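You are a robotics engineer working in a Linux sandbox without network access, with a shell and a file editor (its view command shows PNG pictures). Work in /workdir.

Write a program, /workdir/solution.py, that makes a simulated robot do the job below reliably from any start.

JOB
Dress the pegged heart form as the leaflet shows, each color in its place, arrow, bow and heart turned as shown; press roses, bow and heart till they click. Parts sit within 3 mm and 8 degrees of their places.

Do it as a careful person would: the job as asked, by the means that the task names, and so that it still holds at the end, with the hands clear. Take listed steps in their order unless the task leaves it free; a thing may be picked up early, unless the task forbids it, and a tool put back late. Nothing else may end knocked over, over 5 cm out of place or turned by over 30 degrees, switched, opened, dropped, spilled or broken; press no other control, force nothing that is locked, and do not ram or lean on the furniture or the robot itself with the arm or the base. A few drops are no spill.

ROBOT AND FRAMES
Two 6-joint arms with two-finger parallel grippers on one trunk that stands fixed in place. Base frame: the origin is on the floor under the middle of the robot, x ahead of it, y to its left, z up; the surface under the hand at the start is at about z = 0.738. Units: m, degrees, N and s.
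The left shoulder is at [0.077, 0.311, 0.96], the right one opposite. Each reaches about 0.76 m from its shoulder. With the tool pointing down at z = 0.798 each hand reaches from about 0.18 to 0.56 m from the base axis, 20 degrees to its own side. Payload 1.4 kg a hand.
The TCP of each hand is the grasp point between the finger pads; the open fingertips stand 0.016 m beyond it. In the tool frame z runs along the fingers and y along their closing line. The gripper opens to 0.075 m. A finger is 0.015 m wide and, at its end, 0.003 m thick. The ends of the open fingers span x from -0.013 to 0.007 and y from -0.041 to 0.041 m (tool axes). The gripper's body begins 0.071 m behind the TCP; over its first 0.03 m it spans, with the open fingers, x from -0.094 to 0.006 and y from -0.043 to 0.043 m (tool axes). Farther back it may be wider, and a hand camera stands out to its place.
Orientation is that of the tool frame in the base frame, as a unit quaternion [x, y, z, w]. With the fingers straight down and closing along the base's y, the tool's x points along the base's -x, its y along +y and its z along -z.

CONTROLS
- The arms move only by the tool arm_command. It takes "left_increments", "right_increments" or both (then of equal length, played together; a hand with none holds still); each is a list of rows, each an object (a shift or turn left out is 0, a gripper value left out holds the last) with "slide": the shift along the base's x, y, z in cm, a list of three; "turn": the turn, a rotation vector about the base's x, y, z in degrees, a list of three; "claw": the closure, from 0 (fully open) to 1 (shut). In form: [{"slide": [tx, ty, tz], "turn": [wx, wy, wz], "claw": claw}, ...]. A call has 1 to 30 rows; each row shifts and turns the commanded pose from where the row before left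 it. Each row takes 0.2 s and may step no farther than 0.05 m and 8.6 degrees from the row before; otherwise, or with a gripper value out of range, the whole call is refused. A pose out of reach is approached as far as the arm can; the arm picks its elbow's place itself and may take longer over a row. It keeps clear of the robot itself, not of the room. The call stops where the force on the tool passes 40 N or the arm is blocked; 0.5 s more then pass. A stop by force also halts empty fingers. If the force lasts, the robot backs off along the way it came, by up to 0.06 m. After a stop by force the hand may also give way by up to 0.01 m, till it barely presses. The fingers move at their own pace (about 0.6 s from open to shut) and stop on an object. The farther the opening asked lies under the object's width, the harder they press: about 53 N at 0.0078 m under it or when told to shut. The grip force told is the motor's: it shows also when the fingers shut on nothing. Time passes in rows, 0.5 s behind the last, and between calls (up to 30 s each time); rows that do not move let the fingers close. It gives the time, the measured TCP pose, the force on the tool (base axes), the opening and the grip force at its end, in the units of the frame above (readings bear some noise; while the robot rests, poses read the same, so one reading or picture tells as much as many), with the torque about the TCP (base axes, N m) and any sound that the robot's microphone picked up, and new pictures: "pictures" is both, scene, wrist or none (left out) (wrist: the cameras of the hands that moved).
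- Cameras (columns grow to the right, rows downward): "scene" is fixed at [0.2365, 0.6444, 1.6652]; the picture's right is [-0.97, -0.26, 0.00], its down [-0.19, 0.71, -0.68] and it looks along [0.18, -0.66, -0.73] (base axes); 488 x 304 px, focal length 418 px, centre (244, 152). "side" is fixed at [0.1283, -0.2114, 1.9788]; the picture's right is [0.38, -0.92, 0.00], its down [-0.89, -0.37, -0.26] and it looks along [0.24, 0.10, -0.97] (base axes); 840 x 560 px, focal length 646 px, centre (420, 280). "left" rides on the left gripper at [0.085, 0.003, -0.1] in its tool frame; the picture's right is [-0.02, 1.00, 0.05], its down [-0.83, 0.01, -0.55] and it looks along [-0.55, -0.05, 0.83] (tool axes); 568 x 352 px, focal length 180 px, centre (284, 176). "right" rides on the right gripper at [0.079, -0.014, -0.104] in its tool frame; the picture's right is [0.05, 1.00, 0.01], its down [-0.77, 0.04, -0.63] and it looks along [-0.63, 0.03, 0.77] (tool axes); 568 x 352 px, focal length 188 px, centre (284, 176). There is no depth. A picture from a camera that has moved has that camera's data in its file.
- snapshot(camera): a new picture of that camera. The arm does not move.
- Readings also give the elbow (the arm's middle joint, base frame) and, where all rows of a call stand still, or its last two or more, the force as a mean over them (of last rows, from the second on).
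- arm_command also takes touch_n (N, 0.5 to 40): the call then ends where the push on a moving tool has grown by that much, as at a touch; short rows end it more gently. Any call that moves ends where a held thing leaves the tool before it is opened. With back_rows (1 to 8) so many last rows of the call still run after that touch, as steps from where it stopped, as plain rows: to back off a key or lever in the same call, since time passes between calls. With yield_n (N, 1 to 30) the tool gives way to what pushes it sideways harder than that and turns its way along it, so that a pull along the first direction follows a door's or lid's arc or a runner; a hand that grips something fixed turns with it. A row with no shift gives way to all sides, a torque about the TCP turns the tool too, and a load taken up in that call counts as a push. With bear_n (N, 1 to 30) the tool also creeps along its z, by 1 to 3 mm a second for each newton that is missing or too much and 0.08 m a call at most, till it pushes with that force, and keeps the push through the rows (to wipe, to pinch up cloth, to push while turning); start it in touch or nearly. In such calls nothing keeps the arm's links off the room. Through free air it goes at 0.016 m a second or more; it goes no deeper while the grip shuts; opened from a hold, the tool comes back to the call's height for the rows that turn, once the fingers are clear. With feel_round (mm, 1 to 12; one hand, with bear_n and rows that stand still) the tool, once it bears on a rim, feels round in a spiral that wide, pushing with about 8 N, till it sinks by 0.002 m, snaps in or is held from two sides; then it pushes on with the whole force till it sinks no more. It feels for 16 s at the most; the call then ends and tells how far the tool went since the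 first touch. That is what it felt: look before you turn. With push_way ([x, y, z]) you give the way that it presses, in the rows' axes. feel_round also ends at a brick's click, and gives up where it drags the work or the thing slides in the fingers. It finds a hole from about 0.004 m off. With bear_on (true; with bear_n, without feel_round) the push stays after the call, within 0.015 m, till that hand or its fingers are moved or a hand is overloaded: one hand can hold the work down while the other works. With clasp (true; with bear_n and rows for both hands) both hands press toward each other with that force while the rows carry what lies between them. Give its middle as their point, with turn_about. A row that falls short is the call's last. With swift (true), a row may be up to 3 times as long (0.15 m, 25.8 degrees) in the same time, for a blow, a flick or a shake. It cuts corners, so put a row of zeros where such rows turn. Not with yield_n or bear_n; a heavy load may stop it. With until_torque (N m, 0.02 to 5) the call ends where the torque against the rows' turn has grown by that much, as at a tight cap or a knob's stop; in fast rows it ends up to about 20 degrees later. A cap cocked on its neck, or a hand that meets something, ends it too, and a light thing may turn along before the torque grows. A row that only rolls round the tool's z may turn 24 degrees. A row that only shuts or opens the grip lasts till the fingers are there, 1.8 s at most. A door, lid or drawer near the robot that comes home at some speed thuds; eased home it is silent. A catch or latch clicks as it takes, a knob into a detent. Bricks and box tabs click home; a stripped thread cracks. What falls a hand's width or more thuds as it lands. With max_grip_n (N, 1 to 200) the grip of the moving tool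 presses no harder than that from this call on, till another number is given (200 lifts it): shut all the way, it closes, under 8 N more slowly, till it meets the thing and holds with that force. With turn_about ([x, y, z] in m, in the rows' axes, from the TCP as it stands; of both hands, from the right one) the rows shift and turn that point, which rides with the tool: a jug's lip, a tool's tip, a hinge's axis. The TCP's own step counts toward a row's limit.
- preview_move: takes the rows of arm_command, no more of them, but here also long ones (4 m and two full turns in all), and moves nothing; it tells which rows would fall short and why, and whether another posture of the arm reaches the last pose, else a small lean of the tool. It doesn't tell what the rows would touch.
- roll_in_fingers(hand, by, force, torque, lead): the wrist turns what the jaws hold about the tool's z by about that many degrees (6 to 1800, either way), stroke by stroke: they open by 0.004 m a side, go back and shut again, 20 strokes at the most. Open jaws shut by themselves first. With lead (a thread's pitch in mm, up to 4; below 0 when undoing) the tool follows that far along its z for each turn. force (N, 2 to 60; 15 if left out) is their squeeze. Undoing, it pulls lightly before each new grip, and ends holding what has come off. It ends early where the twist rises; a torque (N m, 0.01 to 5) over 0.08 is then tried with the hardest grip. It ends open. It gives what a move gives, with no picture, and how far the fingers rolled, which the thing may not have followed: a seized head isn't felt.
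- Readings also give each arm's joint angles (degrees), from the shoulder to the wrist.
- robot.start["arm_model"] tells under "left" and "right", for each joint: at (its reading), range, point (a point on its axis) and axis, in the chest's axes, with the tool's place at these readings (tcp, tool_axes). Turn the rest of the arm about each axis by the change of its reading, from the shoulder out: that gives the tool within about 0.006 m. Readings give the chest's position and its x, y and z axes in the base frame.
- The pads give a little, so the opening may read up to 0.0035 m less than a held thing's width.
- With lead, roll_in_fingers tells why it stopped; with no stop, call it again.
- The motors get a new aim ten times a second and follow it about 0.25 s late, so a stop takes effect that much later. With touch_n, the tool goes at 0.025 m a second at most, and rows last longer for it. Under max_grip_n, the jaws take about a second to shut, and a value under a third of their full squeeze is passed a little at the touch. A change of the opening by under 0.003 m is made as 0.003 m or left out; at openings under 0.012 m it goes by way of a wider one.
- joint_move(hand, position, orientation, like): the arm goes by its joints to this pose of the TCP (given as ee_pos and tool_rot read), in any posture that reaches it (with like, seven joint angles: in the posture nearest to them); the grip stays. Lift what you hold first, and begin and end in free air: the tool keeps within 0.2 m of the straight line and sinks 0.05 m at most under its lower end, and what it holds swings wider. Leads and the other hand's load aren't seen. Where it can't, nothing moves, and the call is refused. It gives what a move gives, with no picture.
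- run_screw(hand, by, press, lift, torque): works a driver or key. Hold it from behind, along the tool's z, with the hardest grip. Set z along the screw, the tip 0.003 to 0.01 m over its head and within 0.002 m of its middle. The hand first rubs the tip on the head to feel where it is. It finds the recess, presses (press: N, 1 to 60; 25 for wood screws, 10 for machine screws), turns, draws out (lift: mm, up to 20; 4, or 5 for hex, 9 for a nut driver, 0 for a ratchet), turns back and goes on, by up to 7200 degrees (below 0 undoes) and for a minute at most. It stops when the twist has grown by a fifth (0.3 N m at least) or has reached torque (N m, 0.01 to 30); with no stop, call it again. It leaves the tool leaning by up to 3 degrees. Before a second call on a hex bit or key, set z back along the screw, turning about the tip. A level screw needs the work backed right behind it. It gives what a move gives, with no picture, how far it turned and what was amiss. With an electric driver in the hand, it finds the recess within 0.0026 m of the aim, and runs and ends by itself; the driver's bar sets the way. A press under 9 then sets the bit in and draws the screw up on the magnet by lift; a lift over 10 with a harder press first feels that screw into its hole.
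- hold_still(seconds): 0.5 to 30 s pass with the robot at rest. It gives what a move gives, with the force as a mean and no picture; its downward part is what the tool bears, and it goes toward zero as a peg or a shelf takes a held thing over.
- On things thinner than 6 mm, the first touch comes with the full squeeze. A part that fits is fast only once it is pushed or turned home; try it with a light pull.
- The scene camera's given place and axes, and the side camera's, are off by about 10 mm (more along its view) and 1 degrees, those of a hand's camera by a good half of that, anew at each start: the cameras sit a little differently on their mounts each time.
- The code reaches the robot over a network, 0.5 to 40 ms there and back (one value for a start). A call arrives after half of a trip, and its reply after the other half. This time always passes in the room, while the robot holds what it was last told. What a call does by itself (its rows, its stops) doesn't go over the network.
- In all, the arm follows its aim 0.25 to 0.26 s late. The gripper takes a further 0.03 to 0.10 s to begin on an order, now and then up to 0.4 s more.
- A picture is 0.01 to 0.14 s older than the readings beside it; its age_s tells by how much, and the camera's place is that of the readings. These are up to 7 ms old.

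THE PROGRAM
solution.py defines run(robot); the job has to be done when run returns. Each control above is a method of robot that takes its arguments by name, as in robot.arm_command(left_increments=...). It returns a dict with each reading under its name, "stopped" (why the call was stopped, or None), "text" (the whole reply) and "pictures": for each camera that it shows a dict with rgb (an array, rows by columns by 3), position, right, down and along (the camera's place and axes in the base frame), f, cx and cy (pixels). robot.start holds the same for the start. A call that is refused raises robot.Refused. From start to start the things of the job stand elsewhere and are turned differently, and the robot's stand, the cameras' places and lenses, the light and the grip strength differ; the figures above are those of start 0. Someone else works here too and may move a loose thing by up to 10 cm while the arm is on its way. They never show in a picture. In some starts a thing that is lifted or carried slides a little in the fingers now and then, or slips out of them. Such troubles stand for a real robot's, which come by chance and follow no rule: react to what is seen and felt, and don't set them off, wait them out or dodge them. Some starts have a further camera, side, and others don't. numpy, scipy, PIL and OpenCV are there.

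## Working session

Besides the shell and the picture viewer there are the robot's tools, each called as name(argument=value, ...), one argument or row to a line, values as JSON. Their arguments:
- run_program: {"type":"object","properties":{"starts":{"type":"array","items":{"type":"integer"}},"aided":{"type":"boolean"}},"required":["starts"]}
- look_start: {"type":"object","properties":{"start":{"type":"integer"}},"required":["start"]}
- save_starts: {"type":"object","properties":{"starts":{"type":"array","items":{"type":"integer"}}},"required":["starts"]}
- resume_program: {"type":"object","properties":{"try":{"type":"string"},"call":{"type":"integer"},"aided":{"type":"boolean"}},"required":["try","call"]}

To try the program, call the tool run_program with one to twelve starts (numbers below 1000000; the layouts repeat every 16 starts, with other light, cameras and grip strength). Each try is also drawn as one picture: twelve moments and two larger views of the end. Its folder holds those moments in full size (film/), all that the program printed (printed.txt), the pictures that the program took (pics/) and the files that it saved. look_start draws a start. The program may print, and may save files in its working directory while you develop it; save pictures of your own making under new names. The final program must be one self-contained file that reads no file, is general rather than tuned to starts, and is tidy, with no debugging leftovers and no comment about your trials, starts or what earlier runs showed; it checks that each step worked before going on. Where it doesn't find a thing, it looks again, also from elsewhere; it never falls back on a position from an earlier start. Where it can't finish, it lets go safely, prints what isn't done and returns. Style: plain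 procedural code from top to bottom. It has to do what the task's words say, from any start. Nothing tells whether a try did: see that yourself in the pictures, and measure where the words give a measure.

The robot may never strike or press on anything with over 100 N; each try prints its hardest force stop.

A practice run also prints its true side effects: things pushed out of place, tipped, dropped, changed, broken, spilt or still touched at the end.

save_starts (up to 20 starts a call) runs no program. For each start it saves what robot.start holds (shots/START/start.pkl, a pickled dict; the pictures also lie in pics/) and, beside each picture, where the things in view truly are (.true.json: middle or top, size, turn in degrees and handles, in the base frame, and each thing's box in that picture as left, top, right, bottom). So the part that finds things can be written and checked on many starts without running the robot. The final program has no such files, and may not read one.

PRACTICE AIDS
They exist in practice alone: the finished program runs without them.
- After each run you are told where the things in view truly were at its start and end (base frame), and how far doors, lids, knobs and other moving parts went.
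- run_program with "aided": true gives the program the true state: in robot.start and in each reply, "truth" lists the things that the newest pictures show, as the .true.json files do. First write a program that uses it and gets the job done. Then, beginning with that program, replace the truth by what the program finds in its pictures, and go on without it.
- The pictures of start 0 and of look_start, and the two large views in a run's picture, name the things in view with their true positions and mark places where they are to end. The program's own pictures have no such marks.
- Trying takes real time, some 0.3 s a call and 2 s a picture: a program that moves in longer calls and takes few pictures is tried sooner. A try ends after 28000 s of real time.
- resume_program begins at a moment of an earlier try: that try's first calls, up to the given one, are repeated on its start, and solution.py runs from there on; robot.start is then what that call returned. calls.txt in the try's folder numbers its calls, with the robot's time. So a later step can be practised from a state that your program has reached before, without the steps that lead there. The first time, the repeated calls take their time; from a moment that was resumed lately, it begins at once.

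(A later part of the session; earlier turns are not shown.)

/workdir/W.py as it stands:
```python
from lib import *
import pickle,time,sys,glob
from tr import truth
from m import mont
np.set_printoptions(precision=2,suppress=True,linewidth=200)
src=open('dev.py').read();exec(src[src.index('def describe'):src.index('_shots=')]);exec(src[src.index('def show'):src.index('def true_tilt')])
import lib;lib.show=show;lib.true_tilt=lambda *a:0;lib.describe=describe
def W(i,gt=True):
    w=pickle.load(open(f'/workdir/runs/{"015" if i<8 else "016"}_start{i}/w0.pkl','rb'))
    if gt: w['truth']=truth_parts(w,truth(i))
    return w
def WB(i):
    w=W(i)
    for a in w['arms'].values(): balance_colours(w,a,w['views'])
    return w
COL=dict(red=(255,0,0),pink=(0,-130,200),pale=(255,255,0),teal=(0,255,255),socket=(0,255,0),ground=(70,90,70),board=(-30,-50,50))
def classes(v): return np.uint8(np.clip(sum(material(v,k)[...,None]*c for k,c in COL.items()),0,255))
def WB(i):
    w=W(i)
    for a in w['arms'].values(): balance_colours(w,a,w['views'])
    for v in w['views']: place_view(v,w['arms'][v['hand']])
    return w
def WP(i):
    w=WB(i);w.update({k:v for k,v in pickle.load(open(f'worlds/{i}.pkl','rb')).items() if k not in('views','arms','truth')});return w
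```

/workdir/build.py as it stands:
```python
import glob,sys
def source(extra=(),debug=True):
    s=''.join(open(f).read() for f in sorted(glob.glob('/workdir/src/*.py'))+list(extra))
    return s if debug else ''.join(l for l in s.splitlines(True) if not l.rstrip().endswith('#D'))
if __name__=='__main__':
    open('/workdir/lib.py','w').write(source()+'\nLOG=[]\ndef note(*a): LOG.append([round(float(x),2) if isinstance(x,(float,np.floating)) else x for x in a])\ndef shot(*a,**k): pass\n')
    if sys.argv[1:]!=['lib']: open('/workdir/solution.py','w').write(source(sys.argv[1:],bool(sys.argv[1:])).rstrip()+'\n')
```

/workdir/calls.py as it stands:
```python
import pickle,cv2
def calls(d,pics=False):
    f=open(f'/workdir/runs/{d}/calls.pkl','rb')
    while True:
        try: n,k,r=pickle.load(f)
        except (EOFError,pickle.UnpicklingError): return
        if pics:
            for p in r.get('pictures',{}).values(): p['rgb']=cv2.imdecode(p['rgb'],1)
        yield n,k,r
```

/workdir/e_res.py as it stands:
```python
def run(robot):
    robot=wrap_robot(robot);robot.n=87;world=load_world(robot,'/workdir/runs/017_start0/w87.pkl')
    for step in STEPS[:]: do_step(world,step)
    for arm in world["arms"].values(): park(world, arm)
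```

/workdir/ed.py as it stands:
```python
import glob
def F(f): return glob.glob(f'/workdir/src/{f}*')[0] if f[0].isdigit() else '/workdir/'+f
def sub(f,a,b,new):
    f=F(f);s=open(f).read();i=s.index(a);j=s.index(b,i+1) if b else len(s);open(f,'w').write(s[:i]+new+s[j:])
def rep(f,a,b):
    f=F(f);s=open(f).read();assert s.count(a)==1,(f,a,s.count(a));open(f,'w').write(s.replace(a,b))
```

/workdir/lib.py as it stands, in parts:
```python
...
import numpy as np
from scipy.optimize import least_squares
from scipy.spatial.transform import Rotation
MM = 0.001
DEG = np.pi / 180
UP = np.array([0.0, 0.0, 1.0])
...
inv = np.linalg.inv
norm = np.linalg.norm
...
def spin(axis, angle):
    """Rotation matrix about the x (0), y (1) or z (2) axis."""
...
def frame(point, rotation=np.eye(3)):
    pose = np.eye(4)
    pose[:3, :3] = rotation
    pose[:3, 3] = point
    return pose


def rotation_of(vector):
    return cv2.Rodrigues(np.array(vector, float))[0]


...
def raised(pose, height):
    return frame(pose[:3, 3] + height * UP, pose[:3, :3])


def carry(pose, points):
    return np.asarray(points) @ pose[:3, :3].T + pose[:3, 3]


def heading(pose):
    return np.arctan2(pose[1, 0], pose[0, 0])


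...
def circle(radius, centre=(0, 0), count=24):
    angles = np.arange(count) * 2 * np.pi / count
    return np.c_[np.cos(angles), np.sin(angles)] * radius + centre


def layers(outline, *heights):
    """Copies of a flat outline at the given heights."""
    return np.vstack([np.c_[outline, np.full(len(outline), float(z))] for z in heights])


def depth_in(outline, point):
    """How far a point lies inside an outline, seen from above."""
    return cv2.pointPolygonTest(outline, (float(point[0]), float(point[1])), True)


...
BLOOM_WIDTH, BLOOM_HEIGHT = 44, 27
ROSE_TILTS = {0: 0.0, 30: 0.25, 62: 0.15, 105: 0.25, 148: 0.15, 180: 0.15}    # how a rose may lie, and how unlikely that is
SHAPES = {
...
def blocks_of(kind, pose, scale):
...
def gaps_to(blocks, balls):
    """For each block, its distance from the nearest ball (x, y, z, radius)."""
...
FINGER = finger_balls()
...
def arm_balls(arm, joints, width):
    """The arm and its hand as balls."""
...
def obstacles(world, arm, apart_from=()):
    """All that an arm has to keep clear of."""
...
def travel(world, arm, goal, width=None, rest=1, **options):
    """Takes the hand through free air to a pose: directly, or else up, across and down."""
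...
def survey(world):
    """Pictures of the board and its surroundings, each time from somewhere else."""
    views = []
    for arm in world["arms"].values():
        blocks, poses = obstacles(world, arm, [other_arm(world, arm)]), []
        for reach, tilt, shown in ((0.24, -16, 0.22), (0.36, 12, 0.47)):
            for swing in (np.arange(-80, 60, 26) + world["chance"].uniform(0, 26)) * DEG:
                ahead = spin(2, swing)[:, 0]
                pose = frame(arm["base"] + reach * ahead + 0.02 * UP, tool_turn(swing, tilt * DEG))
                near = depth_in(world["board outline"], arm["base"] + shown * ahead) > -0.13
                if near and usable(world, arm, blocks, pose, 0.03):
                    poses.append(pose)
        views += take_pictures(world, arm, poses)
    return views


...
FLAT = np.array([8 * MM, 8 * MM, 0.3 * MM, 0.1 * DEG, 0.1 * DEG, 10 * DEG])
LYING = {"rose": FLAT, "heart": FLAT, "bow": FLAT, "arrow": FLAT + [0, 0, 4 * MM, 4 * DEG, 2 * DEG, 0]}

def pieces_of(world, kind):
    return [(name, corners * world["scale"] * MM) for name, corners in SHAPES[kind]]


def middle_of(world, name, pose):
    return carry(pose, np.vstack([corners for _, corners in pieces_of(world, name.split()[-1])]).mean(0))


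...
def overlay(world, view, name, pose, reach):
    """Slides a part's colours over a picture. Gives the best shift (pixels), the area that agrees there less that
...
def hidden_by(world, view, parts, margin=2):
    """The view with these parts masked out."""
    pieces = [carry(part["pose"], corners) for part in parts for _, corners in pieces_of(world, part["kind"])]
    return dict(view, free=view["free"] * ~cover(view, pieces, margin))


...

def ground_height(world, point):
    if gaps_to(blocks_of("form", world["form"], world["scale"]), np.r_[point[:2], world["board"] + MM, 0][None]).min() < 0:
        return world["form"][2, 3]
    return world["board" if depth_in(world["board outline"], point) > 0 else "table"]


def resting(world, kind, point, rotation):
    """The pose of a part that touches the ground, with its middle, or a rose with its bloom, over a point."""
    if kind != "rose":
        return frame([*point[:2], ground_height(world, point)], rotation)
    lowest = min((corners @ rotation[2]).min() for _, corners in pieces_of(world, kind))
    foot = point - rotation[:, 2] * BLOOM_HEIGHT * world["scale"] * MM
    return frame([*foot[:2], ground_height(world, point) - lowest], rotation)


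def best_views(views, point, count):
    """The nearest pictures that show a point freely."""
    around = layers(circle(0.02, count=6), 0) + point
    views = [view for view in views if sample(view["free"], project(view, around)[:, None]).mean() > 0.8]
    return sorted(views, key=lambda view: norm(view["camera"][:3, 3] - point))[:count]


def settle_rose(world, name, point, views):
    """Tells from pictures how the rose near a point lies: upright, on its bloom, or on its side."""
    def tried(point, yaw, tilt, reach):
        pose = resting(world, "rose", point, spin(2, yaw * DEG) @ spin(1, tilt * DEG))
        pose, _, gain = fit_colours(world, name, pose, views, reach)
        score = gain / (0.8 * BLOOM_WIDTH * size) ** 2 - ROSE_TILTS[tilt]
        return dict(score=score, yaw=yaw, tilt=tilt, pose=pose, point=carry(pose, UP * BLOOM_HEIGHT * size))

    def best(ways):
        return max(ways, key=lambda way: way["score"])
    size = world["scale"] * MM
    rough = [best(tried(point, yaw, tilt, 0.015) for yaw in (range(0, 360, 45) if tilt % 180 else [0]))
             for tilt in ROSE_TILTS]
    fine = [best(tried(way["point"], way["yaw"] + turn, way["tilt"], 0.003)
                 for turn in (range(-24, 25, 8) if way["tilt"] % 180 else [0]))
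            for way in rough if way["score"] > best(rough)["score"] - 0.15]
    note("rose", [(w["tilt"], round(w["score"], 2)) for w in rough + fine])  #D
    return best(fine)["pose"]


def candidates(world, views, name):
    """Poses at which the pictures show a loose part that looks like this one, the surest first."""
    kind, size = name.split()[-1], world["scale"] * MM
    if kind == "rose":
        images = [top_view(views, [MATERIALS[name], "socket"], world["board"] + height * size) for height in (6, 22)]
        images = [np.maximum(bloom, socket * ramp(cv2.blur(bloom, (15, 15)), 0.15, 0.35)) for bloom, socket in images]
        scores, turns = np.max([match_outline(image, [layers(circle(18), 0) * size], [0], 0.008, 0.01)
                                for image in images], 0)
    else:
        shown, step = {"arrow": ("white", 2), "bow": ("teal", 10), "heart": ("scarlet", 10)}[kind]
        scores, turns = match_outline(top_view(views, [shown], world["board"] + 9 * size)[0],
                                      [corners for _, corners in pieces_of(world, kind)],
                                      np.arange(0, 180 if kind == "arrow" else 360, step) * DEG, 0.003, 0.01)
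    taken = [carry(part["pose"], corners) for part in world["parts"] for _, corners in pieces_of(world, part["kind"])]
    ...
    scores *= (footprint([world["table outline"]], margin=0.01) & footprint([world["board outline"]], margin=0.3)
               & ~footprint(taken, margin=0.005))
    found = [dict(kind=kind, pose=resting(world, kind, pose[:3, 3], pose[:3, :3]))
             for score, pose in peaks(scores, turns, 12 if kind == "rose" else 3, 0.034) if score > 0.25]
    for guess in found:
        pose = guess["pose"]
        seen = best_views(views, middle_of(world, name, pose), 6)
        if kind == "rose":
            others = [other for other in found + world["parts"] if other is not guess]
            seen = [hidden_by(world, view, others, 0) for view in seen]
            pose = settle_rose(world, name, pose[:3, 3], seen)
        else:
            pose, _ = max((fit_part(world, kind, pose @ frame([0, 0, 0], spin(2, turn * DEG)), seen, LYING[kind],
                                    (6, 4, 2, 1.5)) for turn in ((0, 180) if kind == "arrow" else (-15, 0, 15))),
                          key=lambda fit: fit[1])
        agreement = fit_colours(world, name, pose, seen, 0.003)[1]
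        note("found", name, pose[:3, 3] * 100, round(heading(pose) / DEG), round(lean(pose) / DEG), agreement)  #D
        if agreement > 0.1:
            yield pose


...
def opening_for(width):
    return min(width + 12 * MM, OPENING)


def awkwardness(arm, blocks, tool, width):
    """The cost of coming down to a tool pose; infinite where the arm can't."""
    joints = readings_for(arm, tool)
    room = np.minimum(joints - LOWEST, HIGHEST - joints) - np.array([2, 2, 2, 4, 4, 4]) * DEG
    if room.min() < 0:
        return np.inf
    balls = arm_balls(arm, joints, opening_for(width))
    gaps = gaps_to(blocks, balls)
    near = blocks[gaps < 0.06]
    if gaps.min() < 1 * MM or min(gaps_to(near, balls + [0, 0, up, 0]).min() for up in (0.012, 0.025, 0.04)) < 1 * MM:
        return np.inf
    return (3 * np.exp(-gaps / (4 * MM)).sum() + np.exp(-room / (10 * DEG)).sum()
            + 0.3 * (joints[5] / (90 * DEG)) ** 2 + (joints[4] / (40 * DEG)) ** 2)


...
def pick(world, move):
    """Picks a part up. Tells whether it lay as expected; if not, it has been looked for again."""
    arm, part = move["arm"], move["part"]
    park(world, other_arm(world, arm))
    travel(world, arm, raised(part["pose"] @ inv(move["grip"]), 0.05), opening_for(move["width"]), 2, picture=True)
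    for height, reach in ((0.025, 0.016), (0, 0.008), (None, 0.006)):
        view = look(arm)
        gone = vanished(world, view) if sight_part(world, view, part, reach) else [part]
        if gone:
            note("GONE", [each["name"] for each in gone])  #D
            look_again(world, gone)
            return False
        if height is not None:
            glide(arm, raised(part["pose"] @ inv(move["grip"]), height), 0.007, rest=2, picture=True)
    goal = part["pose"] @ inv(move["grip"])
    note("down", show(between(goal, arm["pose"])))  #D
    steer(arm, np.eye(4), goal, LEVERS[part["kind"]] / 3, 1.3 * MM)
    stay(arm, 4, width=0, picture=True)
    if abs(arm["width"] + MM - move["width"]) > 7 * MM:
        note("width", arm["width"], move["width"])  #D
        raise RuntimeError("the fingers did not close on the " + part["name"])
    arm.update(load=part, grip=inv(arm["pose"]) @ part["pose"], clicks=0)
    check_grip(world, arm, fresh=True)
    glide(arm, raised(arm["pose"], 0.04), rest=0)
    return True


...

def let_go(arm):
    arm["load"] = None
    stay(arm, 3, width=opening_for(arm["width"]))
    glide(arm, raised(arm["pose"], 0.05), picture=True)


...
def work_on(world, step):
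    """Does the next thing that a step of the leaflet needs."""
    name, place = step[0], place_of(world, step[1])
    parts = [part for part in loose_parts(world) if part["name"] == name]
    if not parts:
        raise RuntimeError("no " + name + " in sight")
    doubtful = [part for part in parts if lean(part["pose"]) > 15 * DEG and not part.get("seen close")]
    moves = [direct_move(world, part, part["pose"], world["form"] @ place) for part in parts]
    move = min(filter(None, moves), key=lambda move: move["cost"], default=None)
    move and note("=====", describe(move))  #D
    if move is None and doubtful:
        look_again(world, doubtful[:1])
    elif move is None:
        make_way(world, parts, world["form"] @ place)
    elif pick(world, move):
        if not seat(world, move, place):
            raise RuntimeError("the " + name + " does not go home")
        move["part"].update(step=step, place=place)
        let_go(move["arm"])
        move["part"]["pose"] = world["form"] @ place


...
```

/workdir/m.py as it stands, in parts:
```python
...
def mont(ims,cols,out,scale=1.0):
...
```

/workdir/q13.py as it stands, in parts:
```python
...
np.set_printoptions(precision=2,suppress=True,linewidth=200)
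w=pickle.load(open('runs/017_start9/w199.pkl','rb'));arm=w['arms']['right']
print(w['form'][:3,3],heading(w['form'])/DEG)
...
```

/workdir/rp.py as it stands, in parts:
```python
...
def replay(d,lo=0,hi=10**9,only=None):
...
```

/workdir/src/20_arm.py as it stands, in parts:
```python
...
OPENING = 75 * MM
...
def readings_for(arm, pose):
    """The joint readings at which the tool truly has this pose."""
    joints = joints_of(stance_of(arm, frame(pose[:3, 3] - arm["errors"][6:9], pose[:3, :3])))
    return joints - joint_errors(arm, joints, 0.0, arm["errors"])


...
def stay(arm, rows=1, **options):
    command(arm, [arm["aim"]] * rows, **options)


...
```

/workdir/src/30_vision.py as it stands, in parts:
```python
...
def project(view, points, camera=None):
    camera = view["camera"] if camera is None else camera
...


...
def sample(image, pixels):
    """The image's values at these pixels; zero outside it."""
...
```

View /workdir/v/m.png

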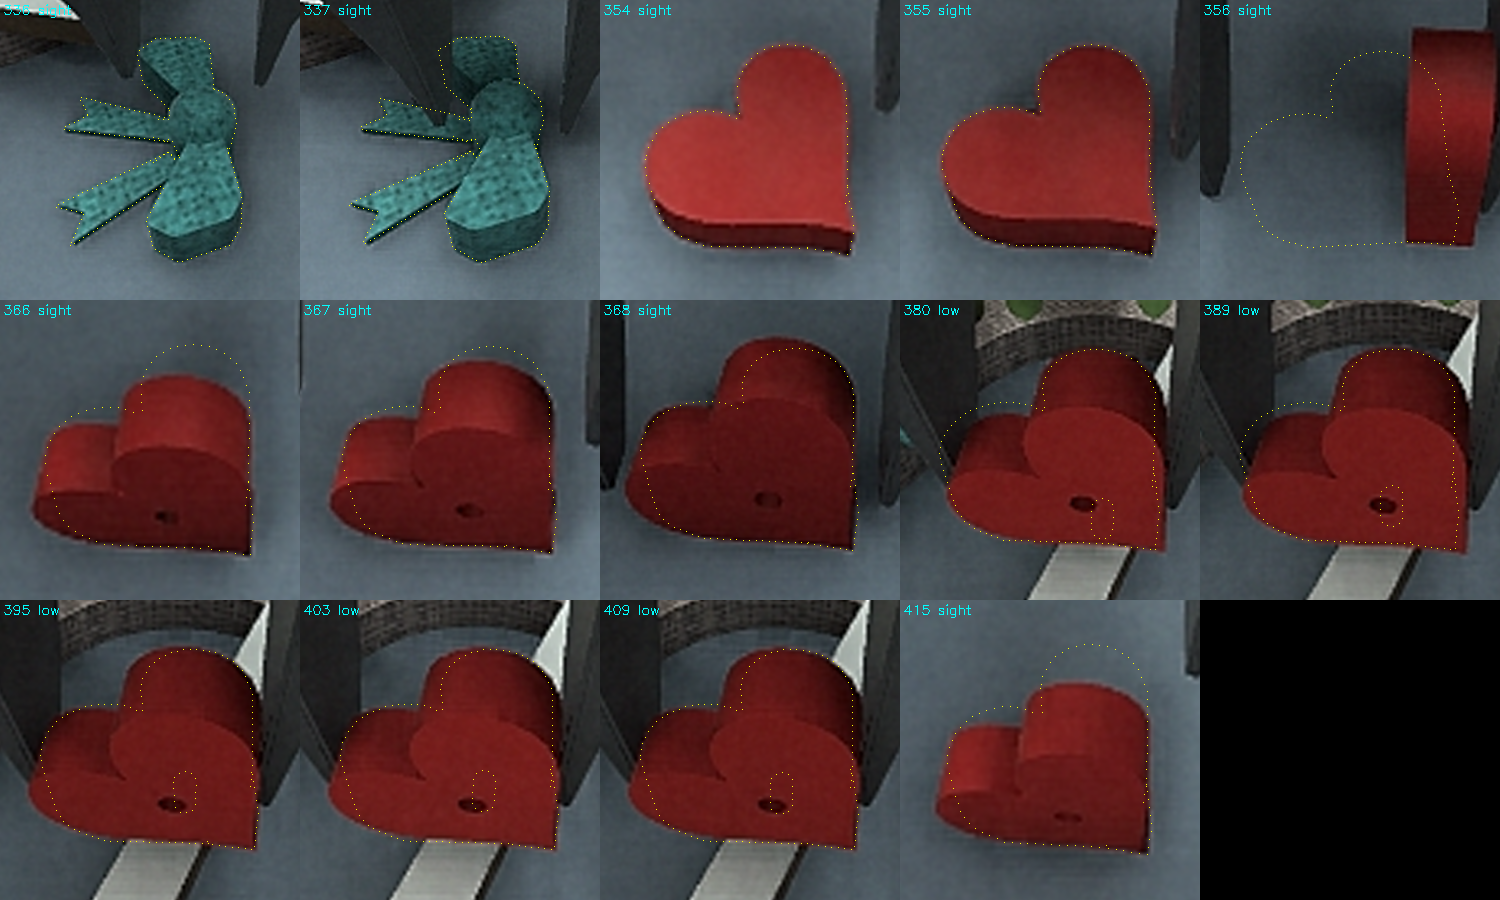

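```bash
cd /workdir && grep -h "\] down" runs/019_start0/log.txt | cut -c1-80; cat > p2.py <<'E'
from ed import *
rep('55','''    kind, size = name.split()[-1], world["scale"] * MM
    if kind == "rose":
        images''','''    kind, size = name.split()[-1], world["scale"] * MM
    views = [hidden_by(world, view, world["parts"], 1) for view in views]
    if kind == "rose":
        images''')
rep('55','''            others = [other for other in found + world["parts"] if other is not guess]
            seen = [hidden_by(world, view, others, 0) for view in seen]''','''            seen = [hidden_by(world, view, [other for other in found if other is not guess], 0) for view in seen]''')
E
python3 p2.py; python3 build.py lib; cat > q20.py <<'E'
from rp import *
ims=[]
for d,lo,hi,name in (('017_start0',716,728,'bow'),('017_start9',243,254,'bow'),('017_start0',752,764,'heart')):
    V=[]
    for i,w,k,r,v in replay(d,lo,hi):
        if v: V.append(v)
    p=[p for p in w['parts'] if p['name']==name][0]
    for v in (best_views(V,middle_of(w,name,p['pose']),6)*3)[:4]:
        c=project(v,middle_of(w,name,p['pose']));o=overlay(w,v,name,p['pose'],.003);print(d,v['hand'],c,o[0],o[1]/o[2],norm(v['camera'][:3,3]-p['pose'][:3,3]))
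        for im in (v['rgb'],classes(v)): ims.append(cv2.resize(cv2.getRectSubPix(im,(64,64),tuple(map(float,c))),None,fx=3,fy=3,interpolation=0))
mont(ims,8,'v/m.png')
E
rm -f v/m.png; python3 q20.py
```

```text
[91 223] down [ -6.69   2.59 -14.04   0.66   1.88  -1.34]
[117 274] down [-2.32 -1.85 -1.68 -0.01  0.48 -1.03]
[139 318] down [-0.62 -0.58  4.19  0.33 -0.1   2.93]
[163 362] down [-4.09  4.84  0.23  0.13  0.73 -0.8 ]
[187 406] down [-0.82 -0.23  2.31  0.05  0.13 -1.07]
[219 470] down [ 0.83 -0.35  0.67 -0.08  0.05 -2.36]
[254 544] down [ 0.88 -1.51  2.35 -0.03 -0.3   1.04]
[277 586] down [-2.17 -2.4   0.47  0.04  0.22 -1.34]
[296 623] down [-5.77  0.92 -2.1   0.18  0.8   0.42]
[317 664] down [-1.23 -0.39  2.06 -0.3   0.06  0.16]
[337 718] down [ 0.54  1.55  1.87 -0.38 -0.19  0.27]
[368 777] down [-0.61  0.37 -0.45 -0.06  0.08  0.53]
017_start0 right [313.86 100.75] [0. 0.] 0.472655785446703 0.3627159427229787
017_start0 right [191.37  78.5 ] [0.33 0.67] 0.4301495657093199 0.37530878518312993
017_start0 right [449.58  71.09] [-0.5  0. ] 0.6435785348074775 0.4167120644802961
017_start0 left [308.22 233.49] [-0.5  0.5] -0.8908330906204313 0.6964489378781741
017_start9 left [245.09 219.36] [-1.   0.5] -0.5829702479238729 0.7342819116299807
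017_start9 left [114.66 201.22] [ 0.2 -0.6] -0.3685824076334636 0.790771644378586
017_start9 left [245.09 219.36] [-1.   0.5] -0.5829702479238729 0.7342819116299807
017_start9 left [114.66 201.22] [ 0.2 -0.6] -0.3685824076334636 0.790771644378586
017_start0 left [304.83 222.15] [-0.5  1. ] 0.01720411616160457 0.6427485556044148
017_start0 left [196.63 210.48] [-0.5  0.5] 0.17556500434875486 0.6689839941822425
017_start0 left [ 55.59 157.79] [ 1. -1.] 0.29660504185367786 0.7456366829085339
017_start0 left [304.83 222.15] [-0.5  1. ] 0.01720411616160457 0.6427485556044148
```

View /workdir/v/m.png

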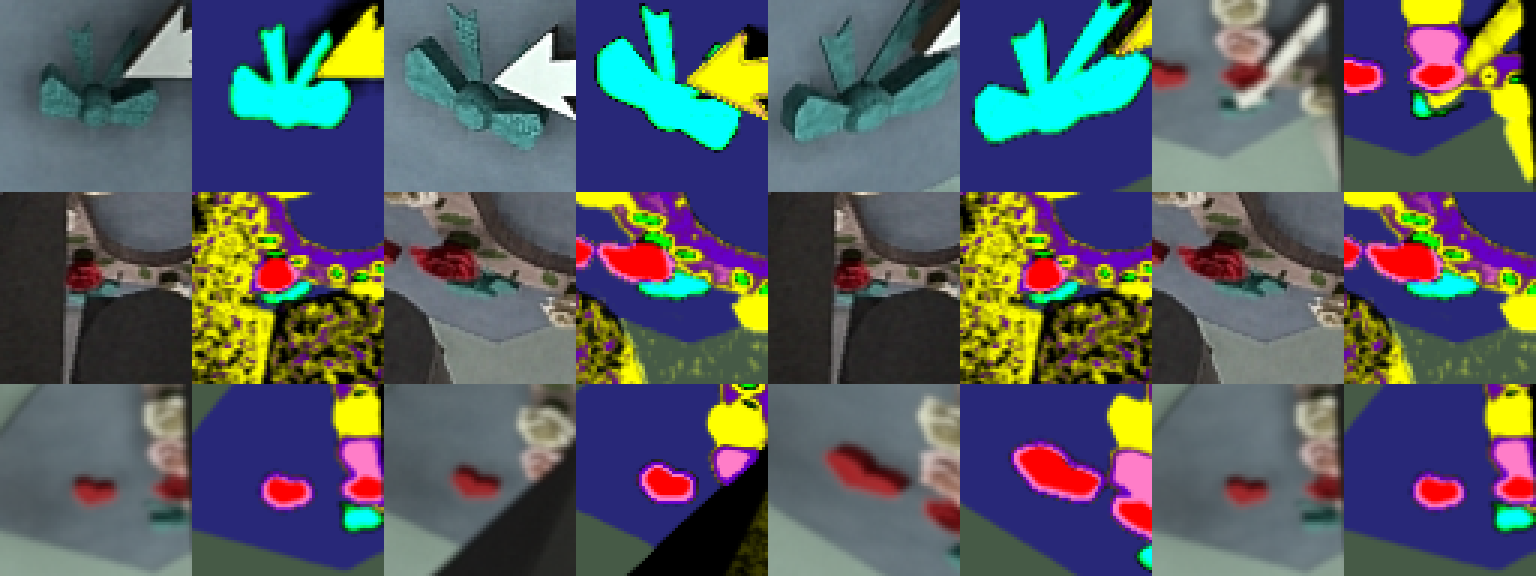

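```bash
cd /workdir && cat q12.py q8.py; cat > p3.py <<'E'
from ed import *
rep('10','from scipy.optimize import least_squares','from scipy.optimize import least_squares, linprog')
rep('45','((0.24, -16, 0.22), (0.36, 12, 0.47))','((0.22, -18, 0.2), (0.31, -6, 0.33), (0.39, 12, 0.5))')
sub('55','def ground_height','def settle_rose','''def ground_height(world, point):
    if gaps_to(blocks_of("form", world["form"], world["scale"]), np.r_[point[:2], world["board"] + MM, 0][None]).min() < 0:
        return world["form"][2, 3]
    return world["board" if depth_in(world["board outline"], point) > 0 else "table"]


def resting(world, kind, point, rotation):
    """The pose of a part that touches the ground, with its middle, or a rose with its bloom, over a point."""
    if kind == "arrow":
        return arrow_at_rest(world, frame(point, spin(2, heading(rotation))))
    lowest = min((corners @ rotation[2]).min() for _, corners in pieces_of(world, kind))
    foot = point - rotation[:, 2] * MIDDLES[kind] * world["scale"] * MM
    return frame([*foot[:2], ground_height(world, point) - lowest], rotation)


def arrow_at_rest(world, pose):
    """Sinks the arrow till its middle is lowest; across the board's edge it comes to lie aslant."""
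    outline = np.vstack([corners for _, corners in pieces_of(world, "arrow")[:-2]]) * [1, 1, 0]
    heights = [ground_height(world, point) for point in carry(pose, outline)]
    slope_x, slope_y, height = linprog(UP, -(outline + UP), np.negative(heights), bounds=(None, None)).x
    return frame([*pose[:2, 3], height], pose[:3, :3] @ rotation_of([slope_y, -slope_x, 0]))


def best_views(views, point, count):
    """The nearest pictures that show a point freely."""
    def distance(view):
        return norm(view["camera"][:3, 3] - point)
    around = layers(circle(0.02, count=6), 0) + point
    views = sorted((view for view in views if sample(view["free"], project(view, around)[:, None]).mean() > 0.8), key=distance)
    return [view for view in views[:count] if distance(view) < distance(views[0]) + 0.22]


''')
rep('15','''ROSE_TILTS =''','''MIDDLES = {"rose": BLOOM_HEIGHT, "heart": 7.5, "bow": 9}
ROSE_TILTS =''')
rep('50','''FLAT + [0, 0, 4 * MM, 4 * DEG, 2 * DEG, 0]''','''FLAT + [0, 0, 0.5 * MM, 0, 0.3 * DEG, 0]''')
rep('55','''                          key=lambda fit: fit[1])
''','''                          key=lambda fit: fit[1])
            pose = resting(world, kind, pose[:3, 3], spin(2, heading(pose)))
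''')
rep('60','''def awkwardness''','''def best_opening(world, arm, part, tool, width):
    """The opening that leaves the fingers the most room, both inside and outside."""
    blocks, joints = obstacles(world, arm, (part, *world["arms"].values())), readings_for(arm, tool)

    def crowding(opening):
        gaps = np.r_[(opening - width) / 2, gaps_to(blocks, arm_balls(arm, joints, opening)[:2 * len(FINGER)])]
        return np.exp(-gaps / (4 * MM)).sum() + 2 * opening
    return min(np.linspace(opening_for(width), OPENING, 12), key=crowding)


def awkwardness''')
rep('70','''    travel(world, arm, raised(part["pose"] @ inv(move["grip"]), 0.05), opening_for(move["width"]), 2, picture=True)
''','''    tool = part["pose"] @ inv(move["grip"])
    travel(world, arm, raised(tool, 0.05), best_opening(world, arm, part, tool, move["width"]), 2, picture=True)
''')
rep('70','''def let_go(arm):
    arm["load"] = None
    stay(arm, 3, width=opening_for(arm["width"]))''','''def let_go(world, arm):
    part, arm["load"] = arm["load"], None
    stay(arm, 3, width=best_opening(world, arm, part, arm["pose"], arm["width"]))''')
rep('70','''    let_go(arm)
''','''    let_go(world, arm)
''')
rep('80','let_go(move["arm"])','let_go(world, move["arm"])')
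rep('80','let_go(arm)','let_go(world, arm)')
E
python3 p3.py; python3 build.py lib; (python3 q8.py 0 1 2 3 4 5 6 7 > /tmp/a 2>&1 & python3 q8.py 8 9 10 11 12 13 14 15 >/tmp/b 2>&1; wait); cat /tmp/a /tmp/b | cut -c1-330
```

```text
from W import *
for i in map(int,sys.argv[1:]):
    w=pickle.load(open(f'worlds/{i}.pkl','rb'));w['chance']=np.random.default_rng(1);print('##',i)
    for name,spot in STEPS:
        C=[p for p in loose_parts(w) if p['name']==name];Q=w['form']@place_of(w,spot);p=C[0];rel=False
        for k in range(4):
            M=[m for p in C if (m:=direct_move(w,p,p['pose'],Q))]
            if M:
                m=min(M,key=lambda m:m['cost']);p=m['part']
                if m['cost']>7 or rel: print('  ',describe(m))
                break
            t=time.time();rel=True
            for p in C:
                m=relay_move(w,p,Q)
                if m: break
            if not m: print('   NO',name,p['pose'][:2,3],round(time.time()-t));break
            print('   relay',describe(m),round(lean(m['goal'])/DEG),round(time.time()-t),'s');p['pose']=m['rest']
        p['pose']=Q;p['place']=place_of(w,spot)
from W import *
for i in map(int,sys.argv[1:]):
    w=WB(i);t=time.time();map_room(w,w['views']);LOG.clear();find_parts(w,w['views']);t=time.time()-t
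    E={}
    for p in w['parts']:
        q=min([q for q in w['truth'] if q['kind']==p['kind']],key=lambda q:norm(q['pose'][:3,3]-p['pose'][:3,3]));e=show(between(q['pose'],p['pose']))
        if p['kind']=='rose': E.setdefault('rose',[]).append([norm(e[:2]),abs(e[2]),abs(lean(p['pose'])-lean(q['pose']))/DEG])
        else: E[p['kind']]=np.round([norm(e[:2]),e[2],e[5]]).astype(int)
    E['rose']=np.max(E['rose'],0).round()
    F=[l for l in LOG if l[0]=='found'];R=[sorted([x[1] for x in (l[1][6:] if len(l[1])>7 else l[1][:6])])[-2:] for l in LOG if l[0]=='rose'];K=sorted(l[1] for l in LOG if l[0]=='pinkness')
    print(i,len(w['parts']),len(F),*[f'{k}{v}' for k,v in E.items()],'|',*[l[5:] for l in F if 'rose' not in l[1]],np.min([l[5:6] for l in F if 'rose' in l[1]],0),np.diff(R).min().round(2),K[3:5],round(t))
    for v in w['views']:v['maps']={}
    pickle.dump(dict(w,views=[]),open(f'worlds/{i}.pkl','wb'))
0 14 14 arrow[2 0 0] bow[2 2 0] heart[7 0 1] rose[5. 0. 0.] | [0.77] [0.64] [0.68] [0.78] 0.09 [0.0, 0.94] 8
1 14 14 arrow[7 0 1] bow[2 2 0] heart[2 0 1] rose[8. 1. 0.] | [0.83] [0.71] [0.76] [0.73] 0.14 [0.0, 0.9] 8
2 14 14 arrow[2 0 0] bow[ 2  3 -1] heart[6 0 0] rose[5. 0. 0.] | [0.7] [0.74] [0.75] [0.64] 0.18 [0.0, 1.02] 8
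3 14 14 arrow[5 0 0] bow[1 3 0] heart[ 8 -1  0] rose[4. 1. 0.] | [0.71] [0.68] [0.52] [0.76] 0.15 [0.0, 0.9] 8
4 14 14 arrow[4 1 0] bow[ 5  2 -2] heart[8 0 0] rose[5. 0. 0.] | [0.79] [0.6] [0.76] [0.6] 0.16 [0.01, 0.99] 8
5 14 14 arrow[2 0 1] bow[2 2 1] heart[ 7  0 -1] rose[9. 1. 0.] | [0.59] [0.6] [0.61] [0.27] 0.12 [0.0, 0.74] 9
6 14 14 arrow[3 0 1] bow[1 2 0] heart[7 0 0] rose[4. 0. 0.] | [0.58] [0.6] [0.71] [0.63] 0.18 [0.0, 1.01] 8
7 14 14 arrow[ 1 -1  0] bow[1 0 0] heart[ 7  0 -1] rose[3. 0. 0.] | [0.73] [0.74] [0.52] [0.43] 0.11 [0.0, 1.0] 8
8 14 14 arrow[ 3 -1  1] bow[2 2 0] heart[ 4 -1  0] rose[7. 1. 0.] | [0.8] [0.63] [0.74] [0.42] 0.13 [0.0, 0.92] 8
9 14 14 arrow[2 0 0] bow[1 2 0] heart[ 6 -1  0] rose[4. 1. 0.] | [0.77] [0.68] [0.56] [0.78] 0.21 [0.0, 1.0] 7
10 14 14 arrow[1 0 1] bow[1 2 0] heart[5 0 0] rose[3. 1. 0.] | [0.67] [0.64] [0.72] [0.68] 0.21 [0.0, 1.03] 8
11 14 14 arrow[ 1 -1  0] bow[1 2 0] heart[7 0 1] rose[5. 0. 0.] | [0.74] [0.55] [0.67] [0.84] 0.06 [0.0, 0.99] 8
12 14 14 arrow[ 3  1 -1] bow[1 2 0] heart[6 0 0] rose[20. 10. 62.] | [0.75] [0.65] [0.63] [0.7] 0.03 [0.0, 0.91] 8
13 14 14 arrow[6 0 1] bow[1 2 0] heart[8 0 1] rose[4. 1. 0.] | [0.52] [0.63] [0.52] [0.85] 0.19 [0.0, 0.95] 9
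14 14 14 arrow[5 0 0] bow[2 2 0] heart[3 0 0] rose[7. 1. 0.] | [0.85] [0.63] [0.64] [0.59] 0.16 [0.0, 0.93] 8
15 14 14 arrow[ 1 -1 -1] bow[1 2 0] heart[ 4 -1 -1] rose[5. 1. 0.] | [0.77] [0.54] [0.67] [0.85] 0.2 [0.0, 1.02] 8
```

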